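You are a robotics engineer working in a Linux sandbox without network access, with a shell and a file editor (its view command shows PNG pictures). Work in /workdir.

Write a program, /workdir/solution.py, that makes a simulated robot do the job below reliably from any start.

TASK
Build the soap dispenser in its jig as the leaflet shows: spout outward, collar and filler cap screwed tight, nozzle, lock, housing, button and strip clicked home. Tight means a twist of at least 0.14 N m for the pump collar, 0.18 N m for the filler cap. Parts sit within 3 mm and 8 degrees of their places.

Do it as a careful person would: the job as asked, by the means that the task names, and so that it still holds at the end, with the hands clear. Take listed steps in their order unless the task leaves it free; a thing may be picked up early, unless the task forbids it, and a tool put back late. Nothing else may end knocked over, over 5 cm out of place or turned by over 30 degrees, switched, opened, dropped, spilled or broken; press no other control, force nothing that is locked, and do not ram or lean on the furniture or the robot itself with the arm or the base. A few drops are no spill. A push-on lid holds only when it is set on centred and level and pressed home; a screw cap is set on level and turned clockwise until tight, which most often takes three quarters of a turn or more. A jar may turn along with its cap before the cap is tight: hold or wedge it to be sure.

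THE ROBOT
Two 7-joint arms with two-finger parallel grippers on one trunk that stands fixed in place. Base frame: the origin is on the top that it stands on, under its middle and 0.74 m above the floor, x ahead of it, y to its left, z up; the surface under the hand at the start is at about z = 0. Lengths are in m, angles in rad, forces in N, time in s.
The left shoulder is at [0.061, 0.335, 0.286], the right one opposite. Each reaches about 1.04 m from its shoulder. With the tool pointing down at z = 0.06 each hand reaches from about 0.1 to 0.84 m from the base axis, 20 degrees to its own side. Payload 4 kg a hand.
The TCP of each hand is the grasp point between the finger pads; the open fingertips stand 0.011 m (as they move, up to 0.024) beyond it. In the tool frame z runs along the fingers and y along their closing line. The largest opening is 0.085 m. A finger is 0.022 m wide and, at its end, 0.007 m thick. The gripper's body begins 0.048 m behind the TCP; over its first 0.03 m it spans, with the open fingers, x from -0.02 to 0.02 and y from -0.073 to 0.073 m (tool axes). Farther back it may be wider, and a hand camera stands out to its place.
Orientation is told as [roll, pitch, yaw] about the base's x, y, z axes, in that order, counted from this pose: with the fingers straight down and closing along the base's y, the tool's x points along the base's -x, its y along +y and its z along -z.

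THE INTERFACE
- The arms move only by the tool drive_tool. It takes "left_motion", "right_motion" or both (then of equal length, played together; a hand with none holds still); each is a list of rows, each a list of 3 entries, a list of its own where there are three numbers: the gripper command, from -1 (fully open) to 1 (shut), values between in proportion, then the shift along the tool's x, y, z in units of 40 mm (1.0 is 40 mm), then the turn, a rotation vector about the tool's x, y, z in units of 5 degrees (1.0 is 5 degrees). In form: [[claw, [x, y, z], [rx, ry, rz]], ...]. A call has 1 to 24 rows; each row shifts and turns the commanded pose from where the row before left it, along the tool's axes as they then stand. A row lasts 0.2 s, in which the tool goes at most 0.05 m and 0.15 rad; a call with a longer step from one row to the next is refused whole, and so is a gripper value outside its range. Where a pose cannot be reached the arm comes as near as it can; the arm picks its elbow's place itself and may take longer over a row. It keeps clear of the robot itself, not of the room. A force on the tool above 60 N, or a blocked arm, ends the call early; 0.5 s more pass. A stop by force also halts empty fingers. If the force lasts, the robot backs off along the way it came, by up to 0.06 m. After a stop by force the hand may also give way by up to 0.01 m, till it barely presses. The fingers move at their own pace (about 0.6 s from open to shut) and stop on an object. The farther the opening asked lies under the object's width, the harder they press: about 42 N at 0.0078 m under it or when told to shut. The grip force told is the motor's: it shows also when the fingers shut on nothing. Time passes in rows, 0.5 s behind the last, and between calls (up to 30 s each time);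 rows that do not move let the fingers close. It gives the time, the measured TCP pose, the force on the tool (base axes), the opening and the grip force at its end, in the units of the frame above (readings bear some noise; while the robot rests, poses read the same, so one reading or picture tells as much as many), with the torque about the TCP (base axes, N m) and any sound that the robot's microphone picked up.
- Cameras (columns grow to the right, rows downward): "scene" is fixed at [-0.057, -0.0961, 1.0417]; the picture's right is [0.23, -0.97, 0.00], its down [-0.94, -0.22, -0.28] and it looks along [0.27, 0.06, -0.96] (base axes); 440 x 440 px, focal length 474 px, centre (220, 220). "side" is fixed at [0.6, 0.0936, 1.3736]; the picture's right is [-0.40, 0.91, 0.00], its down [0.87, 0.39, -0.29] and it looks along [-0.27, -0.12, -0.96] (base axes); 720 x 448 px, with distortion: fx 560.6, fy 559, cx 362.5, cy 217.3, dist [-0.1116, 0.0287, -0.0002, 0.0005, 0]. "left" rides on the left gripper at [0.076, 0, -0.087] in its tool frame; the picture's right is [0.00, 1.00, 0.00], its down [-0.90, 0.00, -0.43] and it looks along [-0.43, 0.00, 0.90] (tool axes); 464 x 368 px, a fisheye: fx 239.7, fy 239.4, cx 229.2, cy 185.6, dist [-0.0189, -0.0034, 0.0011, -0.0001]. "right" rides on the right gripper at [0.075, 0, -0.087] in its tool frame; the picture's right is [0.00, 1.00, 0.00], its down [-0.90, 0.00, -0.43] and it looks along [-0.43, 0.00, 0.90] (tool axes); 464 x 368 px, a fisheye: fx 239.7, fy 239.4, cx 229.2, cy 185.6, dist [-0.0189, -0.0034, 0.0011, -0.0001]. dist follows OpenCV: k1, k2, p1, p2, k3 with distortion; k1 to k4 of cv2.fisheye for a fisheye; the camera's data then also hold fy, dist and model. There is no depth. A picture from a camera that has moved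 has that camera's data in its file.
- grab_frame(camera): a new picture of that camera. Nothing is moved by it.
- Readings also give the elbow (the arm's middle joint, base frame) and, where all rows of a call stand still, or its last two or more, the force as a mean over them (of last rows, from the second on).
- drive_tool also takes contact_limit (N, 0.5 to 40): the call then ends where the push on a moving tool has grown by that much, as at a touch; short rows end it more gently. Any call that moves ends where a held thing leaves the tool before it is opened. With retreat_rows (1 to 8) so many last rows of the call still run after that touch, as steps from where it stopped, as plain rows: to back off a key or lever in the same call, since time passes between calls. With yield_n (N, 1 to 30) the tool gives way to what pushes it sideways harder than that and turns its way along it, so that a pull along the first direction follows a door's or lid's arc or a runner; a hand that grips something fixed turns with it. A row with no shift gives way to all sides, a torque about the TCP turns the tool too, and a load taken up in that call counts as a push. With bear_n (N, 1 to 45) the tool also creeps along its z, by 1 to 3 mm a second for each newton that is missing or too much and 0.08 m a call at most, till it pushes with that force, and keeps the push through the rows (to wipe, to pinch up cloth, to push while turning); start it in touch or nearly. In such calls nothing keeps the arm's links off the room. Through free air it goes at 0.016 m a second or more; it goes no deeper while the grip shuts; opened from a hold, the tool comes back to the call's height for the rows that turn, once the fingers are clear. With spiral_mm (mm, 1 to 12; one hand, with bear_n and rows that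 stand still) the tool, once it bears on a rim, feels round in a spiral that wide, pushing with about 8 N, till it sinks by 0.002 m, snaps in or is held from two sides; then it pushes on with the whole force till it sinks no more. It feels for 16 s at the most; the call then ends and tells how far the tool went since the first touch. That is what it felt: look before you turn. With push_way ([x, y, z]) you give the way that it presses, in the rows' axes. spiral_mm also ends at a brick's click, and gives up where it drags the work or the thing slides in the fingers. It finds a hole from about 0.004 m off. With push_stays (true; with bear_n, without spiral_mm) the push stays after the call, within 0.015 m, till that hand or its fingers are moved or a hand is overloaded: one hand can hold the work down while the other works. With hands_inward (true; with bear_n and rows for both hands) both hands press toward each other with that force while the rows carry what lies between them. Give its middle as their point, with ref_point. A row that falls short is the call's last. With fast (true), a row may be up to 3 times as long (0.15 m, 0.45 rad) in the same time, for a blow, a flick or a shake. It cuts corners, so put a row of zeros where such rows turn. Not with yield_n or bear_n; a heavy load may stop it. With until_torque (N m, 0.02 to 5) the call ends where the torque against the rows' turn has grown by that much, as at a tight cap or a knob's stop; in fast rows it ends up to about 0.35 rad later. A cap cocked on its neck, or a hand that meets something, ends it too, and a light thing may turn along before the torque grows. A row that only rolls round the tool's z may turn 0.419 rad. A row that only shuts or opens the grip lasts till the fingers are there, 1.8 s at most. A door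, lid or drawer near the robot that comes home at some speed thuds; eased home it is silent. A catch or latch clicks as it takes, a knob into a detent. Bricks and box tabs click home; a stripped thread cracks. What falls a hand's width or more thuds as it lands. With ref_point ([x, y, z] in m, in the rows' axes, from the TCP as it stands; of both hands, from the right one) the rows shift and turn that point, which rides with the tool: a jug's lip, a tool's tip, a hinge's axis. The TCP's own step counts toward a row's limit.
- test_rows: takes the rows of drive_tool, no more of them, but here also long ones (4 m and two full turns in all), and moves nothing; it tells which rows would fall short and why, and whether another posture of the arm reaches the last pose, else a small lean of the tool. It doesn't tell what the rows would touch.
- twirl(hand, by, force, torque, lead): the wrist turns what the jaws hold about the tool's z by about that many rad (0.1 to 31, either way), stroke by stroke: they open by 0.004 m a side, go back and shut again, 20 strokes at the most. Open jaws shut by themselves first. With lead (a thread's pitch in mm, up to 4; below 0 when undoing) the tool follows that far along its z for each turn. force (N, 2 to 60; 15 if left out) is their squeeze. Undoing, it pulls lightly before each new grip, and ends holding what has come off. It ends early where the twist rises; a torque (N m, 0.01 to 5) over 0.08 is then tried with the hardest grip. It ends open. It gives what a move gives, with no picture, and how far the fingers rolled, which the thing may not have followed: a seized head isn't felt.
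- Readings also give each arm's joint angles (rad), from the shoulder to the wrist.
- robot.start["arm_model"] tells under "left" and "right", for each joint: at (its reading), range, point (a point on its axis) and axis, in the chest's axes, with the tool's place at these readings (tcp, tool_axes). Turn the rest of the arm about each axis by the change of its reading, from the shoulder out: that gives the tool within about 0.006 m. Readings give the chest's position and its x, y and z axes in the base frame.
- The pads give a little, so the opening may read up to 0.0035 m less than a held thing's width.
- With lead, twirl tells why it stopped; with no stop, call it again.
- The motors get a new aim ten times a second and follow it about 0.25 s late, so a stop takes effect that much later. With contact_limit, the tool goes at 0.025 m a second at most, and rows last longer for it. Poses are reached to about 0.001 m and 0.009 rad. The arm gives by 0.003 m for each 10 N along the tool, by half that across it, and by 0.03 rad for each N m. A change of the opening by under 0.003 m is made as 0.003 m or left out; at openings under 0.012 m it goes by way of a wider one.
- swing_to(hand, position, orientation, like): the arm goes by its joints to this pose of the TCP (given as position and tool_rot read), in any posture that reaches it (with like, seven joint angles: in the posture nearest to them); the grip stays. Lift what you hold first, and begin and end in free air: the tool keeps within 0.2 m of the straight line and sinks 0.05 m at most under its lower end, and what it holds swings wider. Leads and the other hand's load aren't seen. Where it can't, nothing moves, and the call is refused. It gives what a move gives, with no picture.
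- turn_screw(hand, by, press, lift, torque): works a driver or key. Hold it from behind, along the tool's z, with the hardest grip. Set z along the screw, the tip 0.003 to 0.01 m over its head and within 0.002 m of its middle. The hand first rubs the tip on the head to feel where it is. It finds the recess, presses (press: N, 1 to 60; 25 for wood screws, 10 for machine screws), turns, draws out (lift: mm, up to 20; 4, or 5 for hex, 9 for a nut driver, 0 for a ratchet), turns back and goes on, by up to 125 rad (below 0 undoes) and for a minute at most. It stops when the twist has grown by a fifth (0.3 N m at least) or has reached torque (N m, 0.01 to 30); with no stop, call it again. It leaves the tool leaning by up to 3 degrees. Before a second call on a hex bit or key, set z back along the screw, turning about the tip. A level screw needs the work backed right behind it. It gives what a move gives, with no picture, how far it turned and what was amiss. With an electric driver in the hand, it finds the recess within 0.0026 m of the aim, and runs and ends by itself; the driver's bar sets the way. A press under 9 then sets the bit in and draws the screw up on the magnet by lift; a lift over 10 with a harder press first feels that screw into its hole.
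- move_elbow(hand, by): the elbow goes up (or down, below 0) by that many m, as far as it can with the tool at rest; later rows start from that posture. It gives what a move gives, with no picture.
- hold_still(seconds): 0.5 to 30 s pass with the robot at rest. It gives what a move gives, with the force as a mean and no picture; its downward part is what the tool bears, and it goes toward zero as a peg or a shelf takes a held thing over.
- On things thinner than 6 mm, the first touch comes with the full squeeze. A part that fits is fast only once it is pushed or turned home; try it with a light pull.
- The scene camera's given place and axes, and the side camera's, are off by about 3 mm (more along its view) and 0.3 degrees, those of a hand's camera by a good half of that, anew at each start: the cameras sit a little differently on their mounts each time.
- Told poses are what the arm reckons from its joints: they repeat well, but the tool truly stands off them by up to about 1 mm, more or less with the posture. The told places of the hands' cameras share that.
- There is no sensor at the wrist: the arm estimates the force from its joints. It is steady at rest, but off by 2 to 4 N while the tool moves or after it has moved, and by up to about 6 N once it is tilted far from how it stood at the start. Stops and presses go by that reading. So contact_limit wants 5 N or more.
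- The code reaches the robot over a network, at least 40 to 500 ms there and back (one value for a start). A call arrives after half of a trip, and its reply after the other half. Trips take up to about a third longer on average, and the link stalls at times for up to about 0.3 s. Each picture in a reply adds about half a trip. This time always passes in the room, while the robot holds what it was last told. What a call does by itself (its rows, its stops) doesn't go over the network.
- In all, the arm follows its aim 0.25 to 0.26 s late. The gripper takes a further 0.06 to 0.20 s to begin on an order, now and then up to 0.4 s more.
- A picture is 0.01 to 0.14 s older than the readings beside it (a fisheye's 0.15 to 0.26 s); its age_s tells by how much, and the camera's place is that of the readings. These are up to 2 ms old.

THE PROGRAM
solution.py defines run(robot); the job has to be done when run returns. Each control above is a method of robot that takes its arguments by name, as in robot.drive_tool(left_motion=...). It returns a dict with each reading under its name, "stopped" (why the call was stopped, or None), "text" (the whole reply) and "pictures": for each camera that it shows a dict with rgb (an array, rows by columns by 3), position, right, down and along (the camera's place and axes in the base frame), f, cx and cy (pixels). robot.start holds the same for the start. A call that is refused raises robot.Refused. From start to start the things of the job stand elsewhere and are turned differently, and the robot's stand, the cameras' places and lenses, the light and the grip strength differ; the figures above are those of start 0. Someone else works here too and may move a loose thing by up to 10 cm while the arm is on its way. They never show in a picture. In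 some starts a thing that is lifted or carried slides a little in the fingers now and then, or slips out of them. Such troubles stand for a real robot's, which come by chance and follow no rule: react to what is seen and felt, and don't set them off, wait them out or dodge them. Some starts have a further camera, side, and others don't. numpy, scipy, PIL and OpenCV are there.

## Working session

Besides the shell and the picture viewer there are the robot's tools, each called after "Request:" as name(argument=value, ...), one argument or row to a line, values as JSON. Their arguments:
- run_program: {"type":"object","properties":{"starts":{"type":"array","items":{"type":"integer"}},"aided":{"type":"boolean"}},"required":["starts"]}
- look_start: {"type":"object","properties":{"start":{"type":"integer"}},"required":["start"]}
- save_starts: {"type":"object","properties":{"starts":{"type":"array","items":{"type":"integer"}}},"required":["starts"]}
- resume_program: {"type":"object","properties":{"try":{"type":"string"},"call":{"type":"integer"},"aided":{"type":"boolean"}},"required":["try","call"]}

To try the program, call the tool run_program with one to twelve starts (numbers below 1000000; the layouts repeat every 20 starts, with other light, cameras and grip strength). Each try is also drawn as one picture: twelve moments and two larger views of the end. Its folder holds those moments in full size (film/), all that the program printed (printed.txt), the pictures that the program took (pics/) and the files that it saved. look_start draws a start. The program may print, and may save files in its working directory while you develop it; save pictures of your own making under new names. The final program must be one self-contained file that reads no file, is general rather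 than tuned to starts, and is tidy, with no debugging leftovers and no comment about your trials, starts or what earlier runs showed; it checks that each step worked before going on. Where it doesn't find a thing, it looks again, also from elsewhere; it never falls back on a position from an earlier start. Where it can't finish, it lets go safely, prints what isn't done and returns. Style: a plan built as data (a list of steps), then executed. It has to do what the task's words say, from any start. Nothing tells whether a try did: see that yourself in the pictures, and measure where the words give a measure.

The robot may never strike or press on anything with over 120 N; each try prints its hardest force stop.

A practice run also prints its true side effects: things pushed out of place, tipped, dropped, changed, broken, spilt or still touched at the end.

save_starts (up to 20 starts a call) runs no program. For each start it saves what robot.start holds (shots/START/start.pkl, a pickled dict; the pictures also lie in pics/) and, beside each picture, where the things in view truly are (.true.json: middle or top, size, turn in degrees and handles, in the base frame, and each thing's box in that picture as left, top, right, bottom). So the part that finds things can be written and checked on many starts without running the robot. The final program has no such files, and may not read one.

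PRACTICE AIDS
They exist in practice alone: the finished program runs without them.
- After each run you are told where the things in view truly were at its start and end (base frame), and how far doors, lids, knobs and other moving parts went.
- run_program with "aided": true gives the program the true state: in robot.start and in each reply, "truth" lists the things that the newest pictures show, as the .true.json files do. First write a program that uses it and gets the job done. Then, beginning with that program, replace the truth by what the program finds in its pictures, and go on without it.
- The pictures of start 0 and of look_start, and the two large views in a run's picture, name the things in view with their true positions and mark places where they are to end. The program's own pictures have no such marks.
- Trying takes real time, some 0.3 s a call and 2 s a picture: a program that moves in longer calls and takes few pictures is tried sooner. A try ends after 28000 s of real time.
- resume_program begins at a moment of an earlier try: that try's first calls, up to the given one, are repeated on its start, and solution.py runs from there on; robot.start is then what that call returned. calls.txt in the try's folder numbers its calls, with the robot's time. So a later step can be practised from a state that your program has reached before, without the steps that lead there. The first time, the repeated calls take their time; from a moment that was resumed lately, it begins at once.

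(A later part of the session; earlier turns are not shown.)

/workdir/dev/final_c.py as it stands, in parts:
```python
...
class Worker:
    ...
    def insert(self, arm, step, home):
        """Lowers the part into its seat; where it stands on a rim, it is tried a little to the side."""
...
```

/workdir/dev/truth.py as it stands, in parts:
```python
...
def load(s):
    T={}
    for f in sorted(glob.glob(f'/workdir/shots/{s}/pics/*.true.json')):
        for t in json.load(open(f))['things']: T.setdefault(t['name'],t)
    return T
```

Request:
run_program(
  starts=[637,624,625,626,627,628,629,630,631,632,633,634],
)

```text
start 637: the program ran to its end; ended at 1678 s after 926 calls; force stops 0; side effects: none; picture: runs/035_start637/film.png
truly, at the start (base frame, m): pump body middle [0.514, 0.116, 0.02], turned -7.0 degrees; check valve middle [0.37, 0.472, 0.011], turned 94.0 degrees; pump spring middle [0.538, 0.032, 0.011], turned 162.0 degrees; blue piston middle [0.479, 0.329, 0.02], turned 38.0 degrees; tank seal middle [0.304, 0.057, 0.005], turned 12.0 degrees; soap tank middle [0.321, -0.168, 0.028], turned -106.0 degrees; filler sieve middle [0.194, -0.088, 0.011], turned -91.0 degrees; pump collar middle [0.274, 0.354, 0.007], turned 90.0 degrees; soap nozzle middle [0.596, 0.379, 0.006], turned -179.0 degrees; lock barrel middle [0.524, -0.141, 0.009], turned 39.0 degrees; pump housing middle [0.293, 0.214, 0.024], turned -29.0 degrees; push button middle [0.315, 0.418, 0.008], turned 165.0 degrees; filler cap middle [0.448, -0.26, 0.009], turned -117.0 degrees; front strip middle [0.526, -0.051, 0.006], turned 81.0 degrees; pressure gauge middle [0.446, -0.36, 0.026], turned -90.0 degrees; hose tail middle [0.346, -0.335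, 0.02], turned -90.0 degrees
truly, at the end (base frame, m): pump body middle [0.416, 0.15, 0.034], turned 0.0 degrees; check valve middle [0.416, 0.15, 0.029], turned 101.0 degrees; pump spring middle [0.416, 0.15, 0.033], turned 162.0 degrees; blue piston middle [0.416, 0.15, 0.063], turned 34.0 degrees; tank seal middle [0.416, 0.091, 0.019], turned 17.0 degrees; soap tank middle [0.416, 0.047, 0.052], turned -90.0 degrees; filler sieve middle [0.416, 0.007, 0.077], turned -90.0 degrees; pump collar middle [0.416, 0.15, 0.05], turned 90.0 degrees; soap nozzle middle [0.415, 0.199, 0.027], turned -90.0 degrees; lock barrel middle [0.416, -0.033, 0.03], turned 61.0 degrees; pump housing middle [0.416, 0.15, 0.038], turned 0.0 degrees; push button middle [0.416, 0.15, 0.08], turned 166.0 degrees; filler cap middle [0.416, 0.007, 0.081], turned 47.0 degrees; front strip middle [0.416, 0.07, 0.07], turned 90.0 degrees; pressure gauge middle [0.446, -0.36, 0.026], turned -90.0 degrees; hose tail middle [0.346, -0.393, 0.02], turned -90.0 degrees
soap nozzle: it slipped in the fingers
soap tank: it seems to have shifted in the fingers
The dispenser is built.

start 624: the program ran to its end; ended at 1859 s after 925 calls; force stops 0; side effects: none; picture: runs/035_start624/film.png
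truly, at the start (base frame, m): pump body middle [0.47, 0.311, 0.02], turned -128.0 degrees; check valve middle [0.365, 0.298, 0.011], turned -87.0 degrees; pump spring middle [0.501, 0.006, 0.011], turned -75.0 degrees; blue piston middle [0.229, 0.384, 0.02], turned 109.0 degrees; tank seal middle [0.154, 0.012, 0.005], turned -84.0 degrees; soap tank middle [0.241, 0.033, 0.028], turned 104.0 degrees; filler sieve middle [0.307, -0.139, 0.011], turned 93.0 degrees; pump collar middle [0.334, 0.348, 0.007], turned 93.0 degrees; soap nozzle middle [0.543, 0.277, 0.006], turned 45.0 degrees; lock barrel middle [0.372, -0.131, 0.009], turned -116.0 degrees; pump housing middle [0.547, 0.153, 0.024], turned 24.0 degrees; push button middle [0.173, 0.289, 0.008], turned 87.0 degrees; filler cap middle [0.276, 0.167, 0.009], turned -107.0 degrees; front strip middle [0.539, -0.183, 0.006], turned 11.0 degrees; back plate middle [0.416, 0.08, 0.024], turned -90.0 degrees; leaflet middle [0.699, 0.063, 0.133], turned -89.0 degrees
truly, at the end (base frame, m): pump body middle [0.415, 0.15, 0.034], turned -180.0 degrees; check valve middle [0.416, 0.15, 0.029], turned -85.0 degrees; blue piston middle [0.416, 0.15, 0.063], turned 121.0 degrees; tank seal middle [0.416, 0.089, 0.019], turned -127.0 degrees; soap tank middle [0.416, 0.047, 0.052], turned -90.0 degrees; filler sieve middle [0.416, 0.006, 0.077], turned 88.0 degrees; pump collar middle [0.415, 0.15, 0.05], turned 92.0 degrees; soap nozzle middle [0.416, 0.198, 0.028], turned -93.0 degrees; lock barrel middle [0.416, -0.033, 0.03], turned -120.0 degrees; pump housing middle [0.416, 0.15, 0.038], turned 0.0 degrees; push button middle [0.416, 0.15, 0.08], turned 132.0 degrees; filler cap middle [0.416, 0.006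, 0.081], turned 59.0 degrees; front strip middle [0.415, 0.07, 0.07], turned 90.0 degrees; pressure gauge middle [0.446, -0.36, 0.026], turned -90.0 degrees; hose tail middle [0.346, -0.393, 0.02], turned -90.0 degrees; hose tail middle [0.346, -0.451, 0.02], turned -90.0 degrees
front strip: it slipped in the fingers
The dispenser is built.

start 625: the program ran to its end; ended at 2227 s after 1096 calls; force stops 0; side effects: none; picture: runs/035_start625/film.png
truly, at the start (base frame, m): pump body middle [0.369, 0.371, 0.02], turned -65.0 degrees; check valve middle [0.171, 0.061, 0.011], turned -47.0 degrees; pump spring middle [0.155, -0.009, 0.011], turned -87.0 degrees; blue piston middle [0.365, 0.31, 0.02], turned 50.0 degrees; tank seal middle [0.106, 0.133, 0.005], turned 83.0 degrees; soap tank middle [0.212, -0.274, 0.028], turned -54.0 degrees; filler sieve middle [0.07, -0.196, 0.011], turned 148.0 degrees; pump collar middle [0.055, 0.131, 0.007], turned 59.0 degrees; soap nozzle middle [0.163, 0.157, 0.006], turned -128.0 degrees; lock barrel middle [0.142, -0.052, 0.009], turned -159.0 degrees; pump housing middle [0.16, 0.272, 0.024], turned 19.0 degrees; push button middle [0.225, 0.393, 0.008], turned 99.0 degrees; filler cap middle [0.061, -0.072, 0.009], turned -179.0 degrees; front strip middle [0.095, -0.139, 0.006], turned -13.0 degrees; leaflet middle [0.48, -0.082, 0.133], turned -103.0 degrees; back plate middle [0.266, 0.03, 0.024], turned -90.0 degrees
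truly, at the end (base frame, m): pump body middle [0.265, 0.1, 0.034], turned -90.0 degrees; check valve middle [0.266, 0.1, 0.029], turned -51.0 degrees; pump spring middle [0.266, 0.1, 0.033], turned -51.0 degrees; blue piston middle [0.265, 0.1, 0.063], turned 51.0 degrees; tank seal middle [0.266, 0.04, 0.019], turned 68.0 degrees; soap tank middle [0.265, -0.003, 0.052], turned -90.0 degrees; filler sieve middle [0.265, -0.044, 0.077], turned -180.0 degrees; pump collar middle [0.265, 0.1, 0.05], turned 58.0 degrees; soap nozzle middle [0.265, 0.148, 0.027], turned -90.0 degrees; lock barrel middle [0.266, -0.083, 0.03], turned 66.0 degrees; pump housing middle [0.265, 0.1, 0.038], turned 90.0 degrees; push button middle [0.265, 0.1, 0.08], turned 97.0 degrees; filler cap middle [0.265, -0.044, 0.081], turned -61.0 degrees; front strip middle [0.265, 0.019, 0.07], turned 90.0 degrees; pressure gauge middle [0.296, -0.41, 0.026], turned -90.0 degrees
pump housing: it slipped in the fingers
soap tank: it seems to have shifted in the fingers
The dispenser is built.

start 626: the program ran to its end; ended at 3530 s after 1870 calls; force stops 0; side effects: none; picture: runs/035_start626/film.png
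truly, at the start (base frame, m): pump body middle [0.36, 0.014, 0.02], turned -86.0 degrees; check valve middle [0.346, 0.302, 0.011], turned -75.0 degrees; pump spring middle [0.101, 0.219, 0.011], turned -81.0 degrees; blue piston middle [0.29, -0.234, 0.02], turned 45.0 degrees; tank seal middle [0.174, -0.231, 0.005], turned -63.0 degrees; soap tank middle [0.346, -0.347, 0.028], turned 68.0 degrees; filler sieve middle [0.073, -0.114, 0.011], turned -117.0 degrees; pump collar middle [0.166, 0.177, 0.007], turned -56.0 degrees; soap nozzle middle [0.293, 0.261, 0.006], turned -19.0 degrees; lock barrel middle [0.266, 0.183, 0.009], turned -69.0 degrees; pump housing middle [0.137, -0.014, 0.024], turned 159.0 degrees; push button middle [0.081, 0.143, 0.008], turned -66.0 degrees; filler cap middle [0.112, -0.251, 0.009], turned 149.0 degrees; front strip middle [0.364, -0.173, 0.006], turned -31.0 degrees; leaflet middle [0.529, -0.06, 0.133], turned -87.0 degrees; pressure gauge middle [0.296, -0.46, 0.026], turned -90.0 degrees
truly, at the end (base frame, m): pump body middle [0.36, 0.014, 0.02], turned -86.0 degrees; check valve middle [0.346, 0.302, 0.011], turned -75.0 degrees; pump spring middle [0.101, 0.219, 0.011], turned -81.0 degrees; blue piston middle [0.29, -0.234, 0.02], turned 45.0 degrees; tank seal middle [0.266, -0.01, 0.019], turned 18.0 degrees; soap tank middle [0.346, -0.347, 0.028], turned 68.0 degrees; filler sieve middle [0.073, -0.114, 0.011], turned -117.0 degrees; pump collar middle [0.166, 0.177, 0.007], turned -56.0 degrees; soap nozzle middle [0.293, 0.261, 0.006], turned -19.0 degrees; lock barrel middle [0.266, -0.136, 0.036], turned -162.0 degrees; pump housing middle [0.137, -0.014, 0.024], turned 159.0 degrees; push button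 middle [0.081, 0.143, 0.008], turned -66.0 degrees; filler cap middle [0.112, -0.251, 0.009], turned 149.0 degrees; front strip middle [0.363, -0.173, 0.006], turned -31.0 degrees; pressure gauge middle [0.296, -0.46, 0.026], turned -90.0 degrees
tank seal: the fingers did not close on it as expected
lock barrel: it slipped in the fingers
lock barrel: it slipped in the fingers
lock barrel: it does not click home
lock barrel: it does not go into its seat
lock barrel: it does not go into its seat
lock barrel: it does not go into its seat
lock barrel: it does not click home
lock barrel: it does not click home
lock barrel: the fingers did not close on it as expected
lock barrel: the fingers did not close on it as expected
lock barrel: it does not go into its seat
lock barrel: it does not click home
lock barrel: the fingers did not close on it as expected
lock barrel: the fingers did not close on it as expected
lock barrel: the fingers did not close on it as expected
Not done: lock barrel, soap nozzle, pump body, check valve, pump spring, blue piston, pump collar, pump housing, push button, soap tank, front strip, filler sieve, filler cap

start 627: the program ran to its end; ended at 1442 s after 800 calls; force stops 0; side effects: none; picture: runs/035_start627/film.png
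truly, at the start (base frame, m): pump body middle [0.366, 0.23, 0.02], turned -120.0 degrees; check valve middle [0.339, 0.086, 0.011], turned 73.0 degrees; pump spring middle [0.457, 0.282, 0.011], turned 167.0 degrees; blue piston middle [0.538, 0.184, 0.02], turned -126.0 degrees; tank seal middle [0.528, -0.162, 0.005], turned 149.0 degrees; soap tank middle [0.484, -0.286, 0.028], turned -1.0 degrees; filler sieve middle [0.259, -0.267, 0.011], turned -64.0 degrees; pump collar middle [0.512, 0.271, 0.007], turned 120.0 degrees; soap nozzle middle [0.254, 0.187, 0.006], turned -22.0 degrees; lock barrel middle [0.547, 0.028, 0.009], turned -62.0 degrees; pump housing middle [0.342, 0.305, 0.024], turned 81.0 degrees; push button middle [0.534, 0.34, 0.008], turned 31.0 degrees; filler cap middle [0.242, -0.106, 0.009], turned -89.0 degrees; front strip middle [0.286, -0.195, 0.006], turned 70.0 degrees; pressure gauge middle [0.446, -0.41, 0.026], turned -90.0 degrees; back plate middle [0.416, 0.03, 0.024], turned -90.0 degrees
truly, at the end (base frame, m): pump body middle [0.415, 0.1, 0.034], turned -90.0 degrees; check valve middle [0.415, 0.1, 0.029], turned 146.0 degrees; pump spring middle [0.415, 0.099, 0.033], turned 162.0 degrees; blue piston middle [0.415, 0.099, 0.063], turned -125.0 degrees; tank seal middle [0.416, 0.04, 0.019], turned 152.0 degrees; soap tank middle [0.415, -0.002, 0.052], turned -90.0 degrees; filler sieve middle [0.415, -0.043, 0.077], turned -63.0 degrees; pump collar middle [0.415, 0.1, 0.05], turned 121.0 degrees; soap nozzle middle [0.415, 0.149, 0.027], turned -91.0 degrees; lock barrel middle [0.416, -0.083, 0.03], turned -104.0 degrees; pump housing middle [0.415, 0.1, 0.038], turned 90.0 degrees; push button middle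 [0.415, 0.099, 0.08], turned 31.0 degrees; filler cap middle [0.416, -0.043, 0.081], turned 79.0 degrees; front strip middle [0.415, 0.02, 0.07], turned 91.0 degrees; pressure gauge middle [0.446, -0.41, 0.026], turned -90.0 degrees; hose tail middle [0.346, -0.385, 0.02], turned -90.0 degrees
soap tank: it seems to have shifted in the fingers
The dispenser is built.

start 628: the program ran to its end; ended at 1994 s after 987 calls; force stops 0; side effects: none; picture: runs/035_start628/film.png
truly, at the start (base frame, m): pump body middle [0.079, 0.241, 0.02], turned 80.0 degrees; check valve middle [0.406, 0.131, 0.011], turned 158.0 degrees; pump spring middle [0.227, -0.048, 0.011], turned -117.0 degrees; blue piston middle [0.445, 0.078, 0.02], turned 67.0 degrees; tank seal middle [0.438, -0.144, 0.005], turned 96.0 degrees; soap tank middle [0.147, -0.105, 0.028], turned 69.0 degrees; filler sieve middle [0.051, -0.224, 0.011], turned 113.0 degrees; pump collar middle [0.221, 0.231, 0.007], turned 20.0 degrees; soap nozzle middle [0.32, 0.2, 0.006], turned -32.0 degrees; lock barrel middle [0.453, -0.232, 0.009], turned 0.0 degrees; pump housing middle [0.1, 0.036, 0.024], turned 7.0 degrees; push button middle [0.365, 0.277, 0.008], turned -80.0 degrees; filler cap middle [0.315, -0.321, 0.009], turned -110.0 degrees; front strip middle [0.433, -0.047, 0.006], turned -162.0 degrees; leaflet middle [0.587, 0.013, 0.133], turned -90.0 degrees; pressure gauge middle [0.346, -0.46, 0.026], turned -90.0 degrees
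truly, at the end (base frame, m): pump body middle [0.315, 0.051, 0.034], turned 0.0 degrees; check valve middle [0.315, 0.05, 0.029], turned 157.0 degrees; pump spring middle [0.316, 0.05, 0.033], turned -96.0 degrees; blue piston middle [0.315, 0.05, 0.063], turned 66.0 degrees; tank seal middle [0.316, -0.009, 0.019], turned 93.0 degrees; soap tank middle [0.316, -0.052, 0.052], turned -90.0 degrees; filler sieve middle [0.316, -0.093, 0.077], turned 161.0 degrees; pump collar middle [0.315, 0.051, 0.05], turned 18.0 degrees; soap nozzle middle [0.315, 0.099, 0.027], turned -89.0 degrees; lock barrel middle [0.316, -0.132, 0.03], turned 118.0 degrees; pump housing middle [0.316, 0.05, 0.038], turned 0.0 degrees; push button middle [0.315, 0.05, 0.08], turned -80.0 degrees; filler cap middle [0.316, -0.093, 0.081], turned 57.0 degrees; front strip middle [0.315, -0.029, 0.07], turned -90.0 degrees; pressure gauge middle [0.346, -0.46, 0.026], turned -90.0 degrees
pump body: the fingers could not get at it
pump spring: it seems to have shifted in the fingers
The dispenser is built.

start 629: the program ran to its end; ended at 1759 s after 956 calls; force stops 0; side effects: none; picture: runs/035_start629/film.png
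truly, at the start (base frame, m): pump body middle [0.075, 0.123, 0.02], turned 84.0 degrees; check valve middle [0.166, 0.095, 0.011], turned -4.0 degrees; pump spring middle [0.159, 0.3, 0.011], turned -122.0 degrees; blue piston middle [0.169, -0.189, 0.02], turned -163.0 degrees; tank seal middle [0.413, 0.07, 0.005], turned -62.0 degrees; soap tank middle [0.233, -0.281, 0.028], turned -51.0 degrees; filler sieve middle [0.412, -0.106, 0.011], turned 103.0 degrees; pump collar middle [0.12, 0.044, 0.007], turned 145.0 degrees; soap nozzle middle [0.263, 0.277, 0.006], turned 117.0 degrees; lock barrel middle [0.177, -0.073, 0.009], turned 95.0 degrees; pump housing middle [0.417, 0.261, 0.024], turned 100.0 degrees; push button middle [0.303, 0.37, 0.008], turned -115.0 degrees; filler cap middle [0.414, 0.009, 0.009], turned -157.0 degrees; front strip middle [0.139, -0.14, 0.006], turned -174.0 degrees; leaflet middle [0.576, -0.028, 0.133], turned -93.0 degrees; back plate middle [0.316, 0.03, 0.024], turned -90.0 degrees
truly, at the end (base frame, m): pump body middle [0.315, 0.099, 0.034], turned 90.0 degrees; check valve middle [0.315, 0.099, 0.029], turned -3.0 degrees; pump spring middle [0.315, 0.099, 0.033], turned -87.0 degrees; blue piston middle [0.315, 0.099, 0.063], turned -178.0 degrees; tank seal middle [0.315, 0.04, 0.019], turned -58.0 degrees; soap tank middle [0.316, -0.003, 0.052], turned -90.0 degrees; filler sieve middle [0.316, -0.044, 0.077], turned 104.0 degrees; pump collar middle [0.315, 0.099, 0.05], turned 144.0 degrees; soap nozzle middle [0.315, 0.148, 0.027], turned -90.0 degrees; lock barrel middle [0.316, -0.083, 0.03], turned 1.0 degrees; pump housing middle [0.316, 0.1, 0.038], turned 91.0 degrees; push button middle [0.315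, 0.099, 0.08], turned -129.0 degrees; filler cap middle [0.316, -0.044, 0.081], turned -33.0 degrees; front strip middle [0.316, 0.02, 0.07], turned -90.0 degrees; pressure gauge middle [0.346, -0.41, 0.026], turned -90.0 degrees
The dispenser is built.

start 630: the program ran to its end; ended at 1643 s after 834 calls; force stops 0; side effects: none; picture: runs/035_start630/film.png
truly, at the start (base frame, m): pump body middle [0.396, 0.254, 0.02], turned -6.0 degrees; check valve middle [0.279, 0.013, 0.011], turned 70.0 degrees; pump spring middle [0.491, 0.351, 0.011], turned -69.0 degrees; blue piston middle [0.49, 0.275, 0.02], turned -79.0 degrees; tank seal middle [0.345, -0.18, 0.005], turned 68.0 degrees; soap tank middle [0.462, -0.29, 0.028], turned -18.0 degrees; filler sieve middle [0.35, -0.01, 0.011], turned 11.0 degrees; pump collar middle [0.318, 0.333, 0.007], turned 102.0 degrees; soap nozzle middle [0.197, 0.199, 0.006], turned -174.0 degrees; lock barrel middle [0.289, 0.149, 0.009], turned 95.0 degrees; pump housing middle [0.526, 0.042, 0.024], turned -176.0 degrees; push button middle [0.435, 0.408, 0.008], turned -38.0 degrees; filler cap middle [0.192, 0.003, 0.009], turned -140.0 degrees; front strip middle [0.53, -0.112, 0.006], turned -103.0 degrees; back plate middle [0.416, 0.03, 0.024], turned -90.0 degrees; leaflet middle [0.669, 0.095, 0.133], turned -90.0 degrees
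truly, at the end (base frame, m): pump body middle [0.415, 0.1, 0.034], turned 0.0 degrees; check valve middle [0.416, 0.1, 0.029], turned 77.0 degrees; pump spring middle [0.416, 0.099, 0.033], turned -66.0 degrees; blue piston middle [0.415, 0.099, 0.063], turned -77.0 degrees; tank seal middle [0.416, 0.04, 0.019], turned 66.0 degrees; soap tank middle [0.416, -0.003, 0.052], turned -90.0 degrees; filler sieve middle [0.416, -0.044, 0.077], turned 100.0 degrees; pump collar middle [0.415, 0.1, 0.05], turned 103.0 degrees; soap nozzle middle [0.415, 0.148, 0.027], turned -90.0 degrees; lock barrel middle [0.416, -0.083, 0.03], turned -75.0 degrees; pump housing middle [0.416, 0.1, 0.038], turned -180.0 degrees; push button middle [0.415, 0.099, 0.08], turned -39.0 degrees; filler cap middle [0.416, -0.044, 0.081], turned 27.0 degrees; front strip middle [0.415, 0.019, 0.07], turned -90.0 degrees; pressure gauge middle [0.446, -0.41, 0.026], turned -90.0 degrees; hose tail middle [0.346, -0.385, 0.02], turned -90.0 degrees
pump body: the fingers did not close on it as expected
The dispenser is built.

start 631: the program ran to its end; ended at 1692 s after 862 calls; force stops 0; side effects: none; picture: runs/035_start631/film.png
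truly, at the start (base frame, m): pump body middle [0.276, 0.229, 0.02], turned -58.0 degrees; check valve middle [0.551, -0.072, 0.011], turned -115.0 degrees; pump spring middle [0.238, 0.085, 0.011], turned 165.0 degrees; blue piston middle [0.182, 0.016, 0.02], turned 23.0 degrees; tank seal middle [0.548, 0.058, 0.005], turned 8.0 degrees; soap tank middle [0.105, -0.188, 0.028], turned -7.0 degrees; filler sieve middle [0.449, -0.265, 0.011], turned -11.0 degrees; pump collar middle [0.265, 0.16, 0.007], turned 37.0 degrees; soap nozzle middle [0.18, 0.279, 0.006], turned -46.0 degrees; lock barrel middle [0.419, -0.211, 0.009], turned 8.0 degrees; pump housing middle [0.467, 0.347, 0.024], turned 27.0 degrees; push button middle [0.307, 0.318, 0.008], turned -83.0 degrees; filler cap middle [0.63, -0.218, 0.009], turned -17.0 degrees; front strip middle [0.378, -0.285, 0.006], turned -3.0 degrees; back plate middle [0.416, -0.02, 0.024], turned -90.0 degrees; pressure gauge middle [0.446, -0.46, 0.026], turned -90.0 degrees
truly, at the end (base frame, m): pump body middle [0.415, 0.051, 0.034], turned -90.0 degrees; check valve middle [0.416, 0.051, 0.029], turned -123.0 degrees; blue piston middle [0.416, 0.051, 0.063], turned 23.0 degrees; tank seal middle [0.416, -0.009, 0.019], turned 10.0 degrees; soap tank middle [0.416, -0.052, 0.052], turned -89.0 degrees; filler sieve middle [0.416, -0.092, 0.077], turned -11.0 degrees; pump collar middle [0.415, 0.051, 0.05], turned 37.0 degrees; soap nozzle middle [0.415, 0.099, 0.027], turned -89.0 degrees; lock barrel middle [0.417, -0.133, 0.03], turned -3.0 degrees; pump housing middle [0.416, 0.051, 0.038], turned 0.0 degrees; push button middle [0.416, 0.051, 0.08], turned -83.0 degrees; filler cap middle [0.416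, -0.093, 0.081], turned 149.0 degrees; front strip middle [0.416, -0.029, 0.07], turned 91.0 degrees; pressure gauge middle [0.446, -0.46, 0.026], turned -90.0 degrees; hose tail middle [0.346, -0.435, 0.02], turned -90.0 degrees; hose tail middle [0.346, -0.493, 0.02], turned -90.0 degrees
The dispenser is built.

start 632: the program ran to its end; ended at 1689 s after 869 calls; force stops 0; side effects: none; picture: runs/035_start632/film.png
truly, at the start (base frame, m): pump body middle [0.269, 0.224, 0.02], turned 152.0 degrees; check valve middle [0.469, 0.233, 0.011], turned -11.0 degrees; pump spring middle [0.27, 0.076, 0.011], turned 114.0 degrees; blue piston middle [0.459, 0.156, 0.02], turned -76.0 degrees; tank seal middle [0.175, 0.165, 0.005], turned 164.0 degrees; soap tank middle [0.13, 0.05, 0.028], turned 8.0 degrees; filler sieve middle [0.345, -0.214, 0.011], turned -92.0 degrees; pump collar middle [0.351, 0.355, 0.007], turned -72.0 degrees; soap nozzle middle [0.3, 0.362, 0.006], turned -174.0 degrees; lock barrel middle [0.492, -0.151, 0.009], turned 36.0 degrees; pump housing middle [0.432, 0.444, 0.024], turned 73.0 degrees; push button middle [0.205, 0.412, 0.008], turned -91.0 degrees; filler cap middle [0.177, 0.304, 0.009], turned -143.0 degrees; front strip middle [0.123, -0.113, 0.006], turned 106.0 degrees; leaflet middle [0.631, 0.15, 0.133], turned -89.0 degrees; back plate middle [0.366, 0.13, 0.024], turned -90.0 degrees
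truly, at the end (base frame, m): pump body middle [0.365, 0.2, 0.034], turned -180.0 degrees; check valve middle [0.366, 0.2, 0.029], turned -13.0 degrees; pump spring middle [0.366, 0.199, 0.033], turned 116.0 degrees; blue piston middle [0.365, 0.199, 0.063], turned -77.0 degrees; tank seal middle [0.366, 0.14, 0.019], turned 162.0 degrees; soap tank middle [0.366, 0.097, 0.052], turned -90.0 degrees; filler sieve middle [0.366, 0.056, 0.077], turned -91.0 degrees; pump collar middle [0.365, 0.2, 0.05], turned -72.0 degrees; soap nozzle middle [0.365, 0.249, 0.027], turned -91.0 degrees; lock barrel middle [0.366, 0.017, 0.03], turned 43.0 degrees; pump housing middle [0.365, 0.2, 0.038], turned 90.0 degrees; push button middle [0.365, 0.199, 0.08], turned -123.0 degrees; filler cap middle [0.366, 0.056, 0.081], turned 6.0 degrees; front strip middle [0.365, 0.12, 0.07], turned 91.0 degrees; pressure gauge middle [0.396, -0.31, 0.026], turned -90.0 degrees; leaflet middle [0.64, -0.59, 0.133], turned -90.0 degrees
The dispenser is built.

start 633: the program ran to its end; ended at 1630 s after 869 calls; force stops 0; side effects: none; picture: runs/035_start633/film.png
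truly, at the start (base frame, m): pump body middle [0.239, 0.164, 0.02], turned 34.0 degrees; check valve middle [0.137, 0.164, 0.011], turned 49.0 degrees; pump spring middle [0.336, -0.104, 0.011], turned -84.0 degrees; blue piston middle [0.513, 0.171, 0.02], turned 167.0 degrees; tank seal middle [0.297, 0.019, 0.005], turned -69.0 degrees; soap tank middle [0.54, -0.042, 0.028], turned 90.0 degrees; filler sieve middle [0.262, 0.072, 0.011], turned 43.0 degrees; pump collar middle [0.3, 0.139, 0.007], turned 167.0 degrees; soap nozzle middle [0.388, 0.274, 0.006], turned -26.0 degrees; lock barrel middle [0.349, 0.019, 0.009], turned 80.0 degrees; pump housing middle [0.329, 0.376, 0.024], turned 116.0 degrees; push button middle [0.167, 0.337, 0.008], turned -77.0 degrees; filler cap middle [0.569, -0.19, 0.009], turned 84.0 degrees; front strip middle [0.169, -0.046, 0.006], turned -75.0 degrees; back plate middle [0.416, 0.08, 0.024], turned -90.0 degrees; leaflet middle [0.688, 0.099, 0.133], turned -90.0 degrees
truly, at the end (base frame, m): pump body middle [0.415, 0.15, 0.034], turned 0.0 degrees; check valve middle [0.415, 0.15, 0.029], turned 52.0 degrees; pump spring middle [0.415, 0.15, 0.033], turned -97.0 degrees; blue piston middle [0.416, 0.15, 0.063], turned 165.0 degrees; tank seal middle [0.416, 0.09, 0.019], turned -69.0 degrees; soap tank middle [0.416, 0.047, 0.052], turned -90.0 degrees; filler sieve middle [0.416, 0.006, 0.077], turned 44.0 degrees; pump collar middle [0.415, 0.15, 0.05], turned 166.0 degrees; soap nozzle middle [0.415, 0.198, 0.027], turned -90.0 degrees; lock barrel middle [0.416, -0.034, 0.03], turned -62.0 degrees; pump housing middle [0.416, 0.15, 0.038], turned 90.0 degrees; push button middle [0.416, 0.15, 0.08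], turned -18.0 degrees; filler cap middle [0.416, 0.006, 0.081], turned -110.0 degrees; front strip middle [0.415, 0.07, 0.07], turned -90.0 degrees; pressure gauge middle [0.446, -0.36, 0.026], turned -90.0 degrees; hose tail middle [0.346, -0.393, 0.02], turned -90.0 degrees
soap tank: it seems to have shifted in the fingers
The dispenser is built.

start 634: the program ran to its end; ended at 2284 s after 920 calls; force stops 0; side effects: none; picture: runs/035_start634/film.png
truly, at the start (base frame, m): pump body middle [0.202, -0.036, 0.02], turned -8.0 degrees; check valve middle [0.264, 0.028, 0.011], turned 33.0 degrees; pump spring middle [0.507, 0.027, 0.011], turned 81.0 degrees; blue piston middle [0.319, 0.167, 0.02], turned -69.0 degrees; tank seal middle [0.275, -0.139, 0.005], turned -95.0 degrees; soap tank middle [0.445, -0.201, 0.028], turned -8.0 degrees; filler sieve middle [0.529, 0.111, 0.011], turned -70.0 degrees; pump collar middle [0.343, 0.078, 0.007], turned 59.0 degrees; soap nozzle middle [0.551, 0.447, 0.006], turned 105.0 degrees; lock barrel middle [0.428, 0.291, 0.009], turned 71.0 degrees; pump housing middle [0.515, 0.336, 0.024], turned -107.0 degrees; push button middle [0.146, 0.319, 0.008], turned 75.0 degrees; filler cap middle [0.527, -0.112, 0.009], turned -33.0 degrees; front strip middle [0.293, -0.031, 0.006], turned -9.0 degrees; back plate middle [0.416, 0.08, 0.024], turned -90.0 degrees; leaflet middle [0.69, 0.08, 0.133], turned -90.0 degrees
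truly, at the end (base frame, m): pump body middle [0.202, -0.036, 0.02], turned -8.0 degrees; check valve middle [0.264, 0.028, 0.011], turned 33.0 degrees; pump spring middle [0.509, 0.001, 0.008], turned -113.0 degrees; blue piston middle [0.319, 0.167, 0.02], turned -69.0 degrees; tank seal middle [0.416, 0.091, 0.019], turned -94.0 degrees; soap tank middle [0.445, -0.201, 0.028], turned -8.0 degrees; filler sieve middle [0.53, 0.114, 0.011], turned -72.0 degrees; pump collar middle [0.343, 0.078, 0.007], turned 59.0 degrees; soap nozzle middle [0.551, 0.447, 0.006], turned 105.0 degrees; lock barrel middle [0.459, 0.363, 0.009], turned 146.0 degrees; pump housing middle [0.515, 0.336, 0.024], turned -107.0 degrees; push button middle [0.146, 0.319, 0.008], turned 75.0 degrees; filler cap middle [0.527, -0.112, 0.009], turned -33.0 degrees; front strip middle [0.269, -0.119, 0.006], turned -30.0 degrees; pressure gauge middle [0.446, -0.36, 0.026], turned -90.0 degrees; hose tail middle [0.346, -0.393, 0.02], turned -90.0 degrees
lock barrel: the fingers did not close on it as expected
lock barrel: the fingers did not close on it as expected
lock barrel: the fingers did not close on it as expected
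lock barrel: the fingers did not close on it as expected
lock barrel: the fingers did not close on it as expected
lock barrel: the fingers did not close on it as expected
lock barrel: the fingers did not close on it as expected
lock barrel: the fingers did not close on it as expected
lock barrel: the fingers did not close on it as expected
lock barrel: the fingers did not close on it as expected
lock barrel: the fingers did not close on it as expected
lock barrel: the fingers did not close on it as expected
lock barrel: the fingers did not close on it as expected
lock barrel: the fingers did not close on it as expected
lock barrel: the fingers did not close on it as expected
Not done: lock barrel, soap nozzle, pump body, check valve, pump spring, blue piston, pump collar, pump housing, push button, soap tank, front strip, filler sieve, filler cap
```

```bash
cd /workdir; export OMP_NUM_THREADS=1; cat > /tmp/lst.py <<'EOF'
import glob,json,os,sys,numpy as np
d='runs/'+sys.argv[1]+'/'
calls=[l.split() for l in open(d+'calls.txt')]
g=[c for c in calls if c[3]=='grab_frame']
fs=[f for f in sorted(glob.glob(d+'pics/*.png'),key=lambda f:int(os.path.basename(f).split('_')[0])) if not os.path.basename(f).startswith('000_')]
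for i,(c,f) in list(enumerate(zip(g,fs),1))[int(sys.argv[2]):int(sys.argv[3])]:
    j=json.load(open(f[:-4]+'.json'))
    print(i,c[0],c[1],os.path.basename(f)[:-4],np.round(j['position'],3))
EOF
python3 /tmp/lst.py 035_start634 16 62; echo; python3 /tmp/lst.py 035_start626 16 110; cat /tmp/sheet2.py
```

```text
17 68 148.9 087_left [0.417 0.006 0.249]
18 71 160.1 091_left [0.417 0.155 0.249]
19 75 171.7 096_left [ 0.276 -0.146  0.199]
20 82 180.0 104_left [ 0.276 -0.214  0.119]
21 89 187.2 111_left [0.325 0.054 0.154]
22 95 192.1 118_left [0.417 0.014 0.149]
23 109 208.0 133_left [0.417 0.005 0.249]
24 112 219.2 137_left [0.417 0.156 0.249]
25 116 229.1 141_left [0.431 0.296 0.199]
26 131 267.4 159_left [0.427 0.287 0.199]
27 135 276.7 163_left [0.434 0.292 0.249]
28 139 286.8 168_left [0.421 0.297 0.185]
29 144 297.2 173_left [0.534 0.363 0.184]
30 149 307.6 179_left [0.421 0.428 0.185]
31 154 328.7 185_right [ 0.475 -0.252  0.417]
32 158 332.4 189_right [ 0.215 -0.251  0.417]
33 163 339.4 194_right [ 0.215 -0.011  0.418]
34 167 343.1 198_right [ 0.476 -0.011  0.417]
35 171 357.6 203_left [0.476 0.43  0.419]
36 175 361.3 207_left [0.215 0.43  0.418]
37 178 368.1 210_left [0.215 0.211 0.419]
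38 182 372.6 215_left [0.475 0.209 0.419]
39 186 391.7 220_left [ 0.288 -0.03   0.199]
40 213 436.4 249_left [ 0.268 -0.031  0.199]
41 218 452.1 254_right [ 0.272 -0.027  0.248]
42 221 457.9 258_right [ 0.565 -0.351  0.408]
43 225 461.5 262_right [ 0.305 -0.351  0.407]
44 228 466.7 265_right [ 0.305 -0.112  0.407]
45 232 470.4 269_right [ 0.565 -0.111  0.407]
46 236 484.7 274_left [0.566 0.331 0.41 ]
47 240 488.2 278_left [0.306 0.33  0.409]
48 243 493.1 281_left [0.306 0.11  0.409]
49 247 496.7 285_left [0.565 0.11  0.409]
50 251 507.3 289_left [ 0.25  -0.107  0.2  ]
51 256 516.7 295_left [ 0.208 -0.171  0.185]
52 261 527.2 300_left [ 0.32  -0.105  0.186]
53 266 536.2 305_left [ 0.246 -0.03   0.185]
54 271 562.6 311_right [ 0.25  -0.106  0.248]
55 274 567.9 314_right [ 0.526 -0.302  0.388]
56 278 571.5 318_right [ 0.266 -0.302  0.387]
57 281 576.5 321_right [ 0.265 -0.061  0.387]
58 285 580.8 325_right [ 0.525 -0.06   0.388]
59 289 596.0 330_left [0.526 0.38  0.39 ]
60 293 599.6 334_left [0.266 0.38  0.388]
61 296 605.3 337_left [0.266 0.16  0.389]
62 300 609.6 341_left [0.524 0.159 0.389]

17 71 154.7 089_right [0.267 0.055 0.248]
18 74 165.6 093_right [ 0.267 -0.095  0.247]
19 77 174.6 097_right [ 0.178 -0.237  0.278]
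20 105 214.5 128_right [ 0.372 -0.095  0.199]
21 119 231.4 144_right [ 0.374 -0.096  0.198]
22 126 239.1 151_right [ 0.41  -0.036  0.119]
23 133 244.2 159_right [0.359 0.027 0.154]
24 139 248.5 165_right [0.267 0.065 0.147]
25 153 261.9 180_right [0.267 0.055 0.247]
26 156 272.8 184_right [ 0.267 -0.095  0.248]
27 160 281.1 188_right [0.27  0.179 0.197]
28 189 338.2 221_left [0.31  0.176 0.2  ]
29 196 345.8 228_left [0.311 0.107 0.136]
30 204 359.1 237_left [0.317 0.182 0.248]
31 209 376.3 242_right [0.26  0.246 0.184]
32 214 386.4 248_right [0.372 0.181 0.183]
33 219 400.9 254_right [0.233 0.143 0.184]
34 246 459.3 283_right [0.333 0.004 0.184]
35 251 469.3 288_right [ 0.446 -0.061  0.183]
36 256 479.3 294_right [ 0.333 -0.126  0.183]
37 264 499.0 303_right [0.377 0.013 0.134]
38 276 514.5 315_right [ 0.362 -0.176  0.248]
39 280 525.8 320_right [ 0.379 -0.133  0.184]
40 285 535.7 325_right [ 0.492 -0.198  0.184]
41 290 545.8 330_right [ 0.379 -0.263  0.184]
42 319 601.9 361_left [ 0.333 -0.164  0.185]
43 324 612.0 366_left [ 0.445 -0.099  0.186]
44 329 620.8 372_left [ 0.37  -0.024  0.185]
45 356 679.0 400_left [0.293 0.116 0.185]
46 361 689.1 406_left [0.405 0.181 0.185]
47 366 699.1 411_left [0.292 0.246 0.185]
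48 374 717.2 419_left [0.372 0.118 0.136]
49 381 724.4 427_left [ 0.355 -0.17   0.169]
50 387 728.5 433_left [ 0.266 -0.211  0.17 ]
51 469 837.2 517_right [ 0.272 -0.141  0.247]
52 474 845.5 523_right [0.267 0.055 0.248]
53 477 856.4 526_right [ 0.267 -0.095  0.247]
54 481 871.0 530_right [ 0.229 -0.108  0.183]
55 486 880.7 535_right [ 0.341 -0.173  0.183]
56 491 890.3 541_right [ 0.228 -0.238  0.184]
57 497 908.2 547_right [0.266 0.055 0.247]
58 500 919.1 550_right [ 0.266 -0.095  0.248]
59 505 931.8 555_right [0.266 0.055 0.248]
60 508 942.7 559_right [ 0.266 -0.095  0.247]
61 512 957.0 563_right [ 0.23  -0.082  0.183]
62 517 966.5 568_right [ 0.342 -0.146  0.184]
63 522 976.1 573_right [ 0.229 -0.211  0.183]
64 528 993.9 580_right [0.266 0.055 0.247]
65 531 1004.8 583_right [ 0.267 -0.096  0.247]
66 535 1019.1 587_right [ 0.23  -0.076  0.184]
67 540 1028.7 592_right [ 0.343 -0.141  0.184]
68 545 1038.3 597_right [ 0.229 -0.206  0.183]
69 574 1095.2 627_right [0.333 0.006 0.184]
70 579 1105.2 633_right [ 0.445 -0.06   0.183]
71 584 1115.2 638_right [ 0.333 -0.125  0.183]
72 610 1167.5 665_right [ 0.333 -0.015  0.184]
73 615 1177.6 670_right [ 0.445 -0.079  0.183]
74 620 1187.7 675_right [ 0.332 -0.144  0.183]
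75 628 1209.1 683_right [ 0.341 -0.009  0.134]
76 635 1214.5 690_right [ 0.355 -0.103  0.167]
77 641 1218.6 696_right [ 0.268 -0.065  0.167]
78 708 1296.2 765_right [ 0.333 -0.035  0.181]
79 713 1306.2 770_right [ 0.446 -0.1    0.184]
80 718 1316.1 775_right [ 0.332 -0.165  0.183]
81 726 1335.2 783_right [ 0.398 -0.033  0.134]
82 733 1340.3 790_right [ 0.356 -0.106  0.167]
83 739 1344.6 796_right [ 0.268 -0.067  0.166]
84 808 1428.8 866_right [ 0.313 -0.175  0.184]
85 813 1438.8 872_right [ 0.426 -0.24   0.184]
86 818 1448.9 877_right [ 0.313 -0.305  0.184]
87 826 1468.3 885_right [ 0.353 -0.168  0.134]
88 833 1473.3 892_right [ 0.356 -0.11   0.167]
89 839 1477.5 898_right [ 0.268 -0.067  0.167]
90 910 1567.7 970_left [ 0.333 -0.123  0.185]
91 915 1577.8 975_left [ 0.445 -0.058  0.185]
92 920 1586.3 980_left [0.37  0.017 0.185]
93 928 1605.1 989_left [ 0.366 -0.135  0.136]
94 935 1610.0 996_left [ 0.355 -0.177  0.169]
95 941 1614.1 1002_left [ 0.267 -0.219  0.169]
96 1004 1699.3 1066_right [ 0.271 -0.145  0.248]
97 1009 1707.6 1071_right [0.267 0.056 0.247]
98 1012 1718.5 1074_right [ 0.267 -0.095  0.247]
99 1016 1733.1 1078_right [ 0.229 -0.108  0.183]
100 1021 1742.8 1083_right [ 0.341 -0.172  0.184]
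101 1026 1752.4 1088_right [ 0.229 -0.238  0.184]
102 1032 1768.0 1094_right [0.267 0.055 0.248]
103 1035 1778.8 1098_right [ 0.266 -0.095  0.247]
104 1039 1793.7 1102_right [ 0.286 -0.087  0.184]
105 1044 1803.4 1107_right [ 0.398 -0.152  0.184]
106 1049 1813.0 1112_right [ 0.285 -0.217  0.184]
107 1055 1829.2 1118_right [0.266 0.055 0.247]
108 1058 1840.1 1121_right [ 0.267 -0.095  0.247]
109 1063 1853.0 1126_right [0.266 0.055 0.247]
110 1066 1863.8 1129_right [ 0.266 -0.095  0.247]
import sys
from PIL import Image, ImageDraw
d=sys.argv[1]; names=sys.argv[3:]; cols=int(sys.argv[2])
ims=[Image.open(f'runs/{d}/{n}.png').convert('RGB') for n in names]
w=max(i.width for i in ims); h=max(i.height for i in ims)
S=Image.new('RGB',(w*cols,h*((len(ims)+cols-1)//cols)))
for k,(i,n) in enumerate(zip(ims,names)):
    S.paste(i,(k%cols*w,k//cols*h)); ImageDraw.Draw(S).text((k%cols*w+3,k//cols*h+3),n,fill='yellow')
S.save('/tmp/sheet.png'); print(S.size)
```

View /workdir/runs/035_start634/film.png

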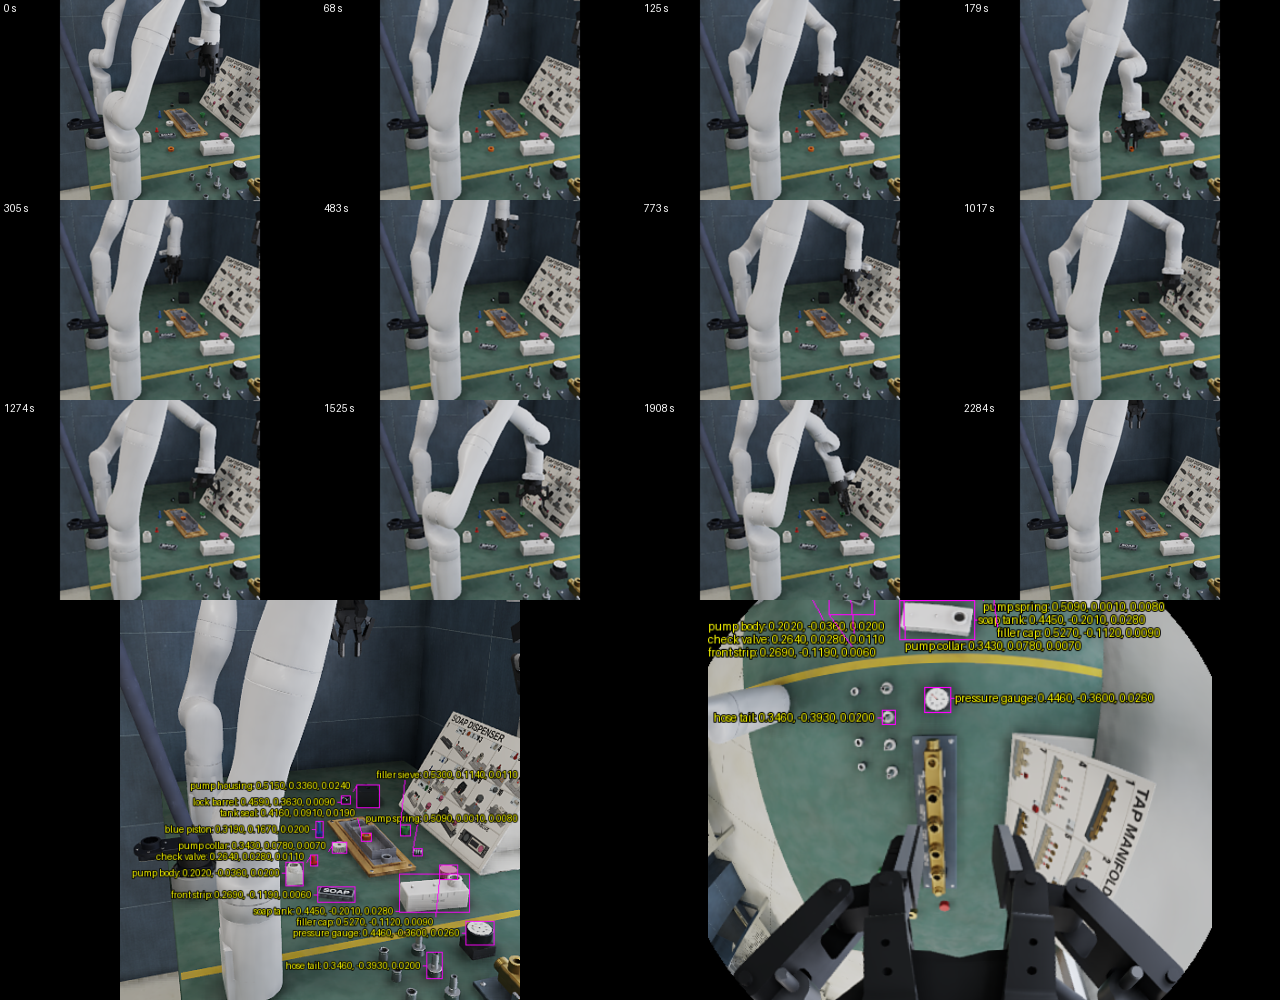

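```bash
cd /workdir; python3 /tmp/sheet2.py 035_start634 4 pics/159_left pics/163_left pics/168_left pics/173_left pics/179_left pics/203_left pics/220_left pics/249_left; cp /tmp/sheet.png /tmp/sheetA.png; python3 /tmp/lst.py 035_start634 62 110 | awk '{printf "%s ",$0; if(NR%3==0) print ""}'; python3 - <<'EOF'
import cv2,json,numpy as np,sys
sys.path.insert(0,'/workdir/dev')
d='/workdir/runs/035_start626/pics/'
T=[]
for n in ['221_left','228_left','237_left','242_right','248_right','254_right','283_right','288_right','294_right','303_right','315_right','320_right','325_right','330_right','361_left','366_left','372_left','400_left','406_left','411_left','419_left','427_left','433_left','517_right','530_right','535_right','541_right','563_right']:
    im=cv2.imread(d+n+'.png'); c=im[95:265,145:315]; c=cv2.resize(c,(200,200),interpolation=cv2.INTER_CUBIC); cv2.putText(c,n,(3,12),0,0.45,(0,255,255)); T.append(c)
cv2.imwrite('/tmp/sheetB.png',np.vstack([np.hstack(T[i:i+7]) for i in range(0,28,7)]))
EOF
```

```text
(1856, 736)
63 304 621.5 346_left [0.509 0.018 0.199] 64 308 624.6 350_left [ 0.471 -0.042  0.185] 65 313 635.6 355_left [0.585 0.024 0.185] 
66 318 646.2 360_left [0.472 0.089 0.185] 67 333 676.1 376_left [ 0.471 -0.038  0.186] 68 338 686.3 381_left [0.584 0.027 0.185] 
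69 343 696.8 387_left [0.471 0.092 0.185] 70 371 761.3 416_left [ 0.492 -0.025  0.184] 71 376 771.7 421_left [0.605 0.04  0.185] 
72 381 782.3 427_left [0.492 0.105 0.185] 73 385 792.1 431_left [0.535 0.04  0.249] 74 389 801.9 435_left [ 0.495 -0.021  0.185] 
75 394 812.4 440_left [0.608 0.044 0.185] 76 399 822.8 446_left [0.495 0.109 0.185] 77 405 838.9 452_left [0.417 0.006 0.248] 
78 408 850.1 455_left [0.417 0.156 0.248] 79 412 864.3 460_left [ 0.491 -0.02   0.184] 80 417 874.4 465_left [0.604 0.046 0.185] 
81 422 884.4 470_left [0.491 0.11  0.184] 82 427 911.9 476_left [ 0.494 -0.02   0.185] 83 432 921.9 481_left [0.607 0.044 0.185] 
84 437 931.9 486_left [0.494 0.11  0.185] 85 453 975.0 503_left [ 0.491 -0.025  0.185] 86 458 985.5 508_left [0.604 0.04  0.185] 
87 463 995.9 513_left [0.491 0.105 0.185] 88 478 1039.6 529_left [ 0.497 -0.016  0.185] 89 483 1050.7 534_left [0.61  0.05  0.185] 
90 488 1061.2 539_left [0.497 0.115 0.185] 91 504 1124.8 556_left [ 0.495 -0.021  0.185] 92 509 1135.2 562_left [0.608 0.044 0.186] 
93 514 1145.7 567_left [0.495 0.11  0.185] 94 518 1155.5 571_left [0.538 0.045 0.249] 95 522 1165.5 575_left [0.488 0.028 0.186] 
96 527 1176.1 580_left [0.6   0.092 0.186] 97 532 1186.6 585_left [0.487 0.157 0.185] 98 538 1203.4 592_left [0.418 0.005 0.249] 
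99 541 1214.6 595_left [0.417 0.155 0.249] 100 545 1229.2 599_left [0.486 0.027 0.185] 101 550 1239.3 604_left [0.598 0.093 0.186] 
102 555 1249.4 609_left [0.485 0.158 0.185] 103 560 1276.3 615_left [0.488 0.033 0.185] 104 565 1286.4 620_left [0.601 0.097 0.185] 
105 570 1296.6 625_left [0.488 0.163 0.185] 106 590 1360.9 646_left [ 0.493 -0.045  0.186] 107 595 1371.2 651_left [0.606 0.021 0.185] 
108 600 1381.7 656_left [0.493 0.086 0.185] 109 617 1423.3 673_right [0.476 0.067 0.183] 110 622 1433.4 679_right [0.589 0.002 0.183] 
```

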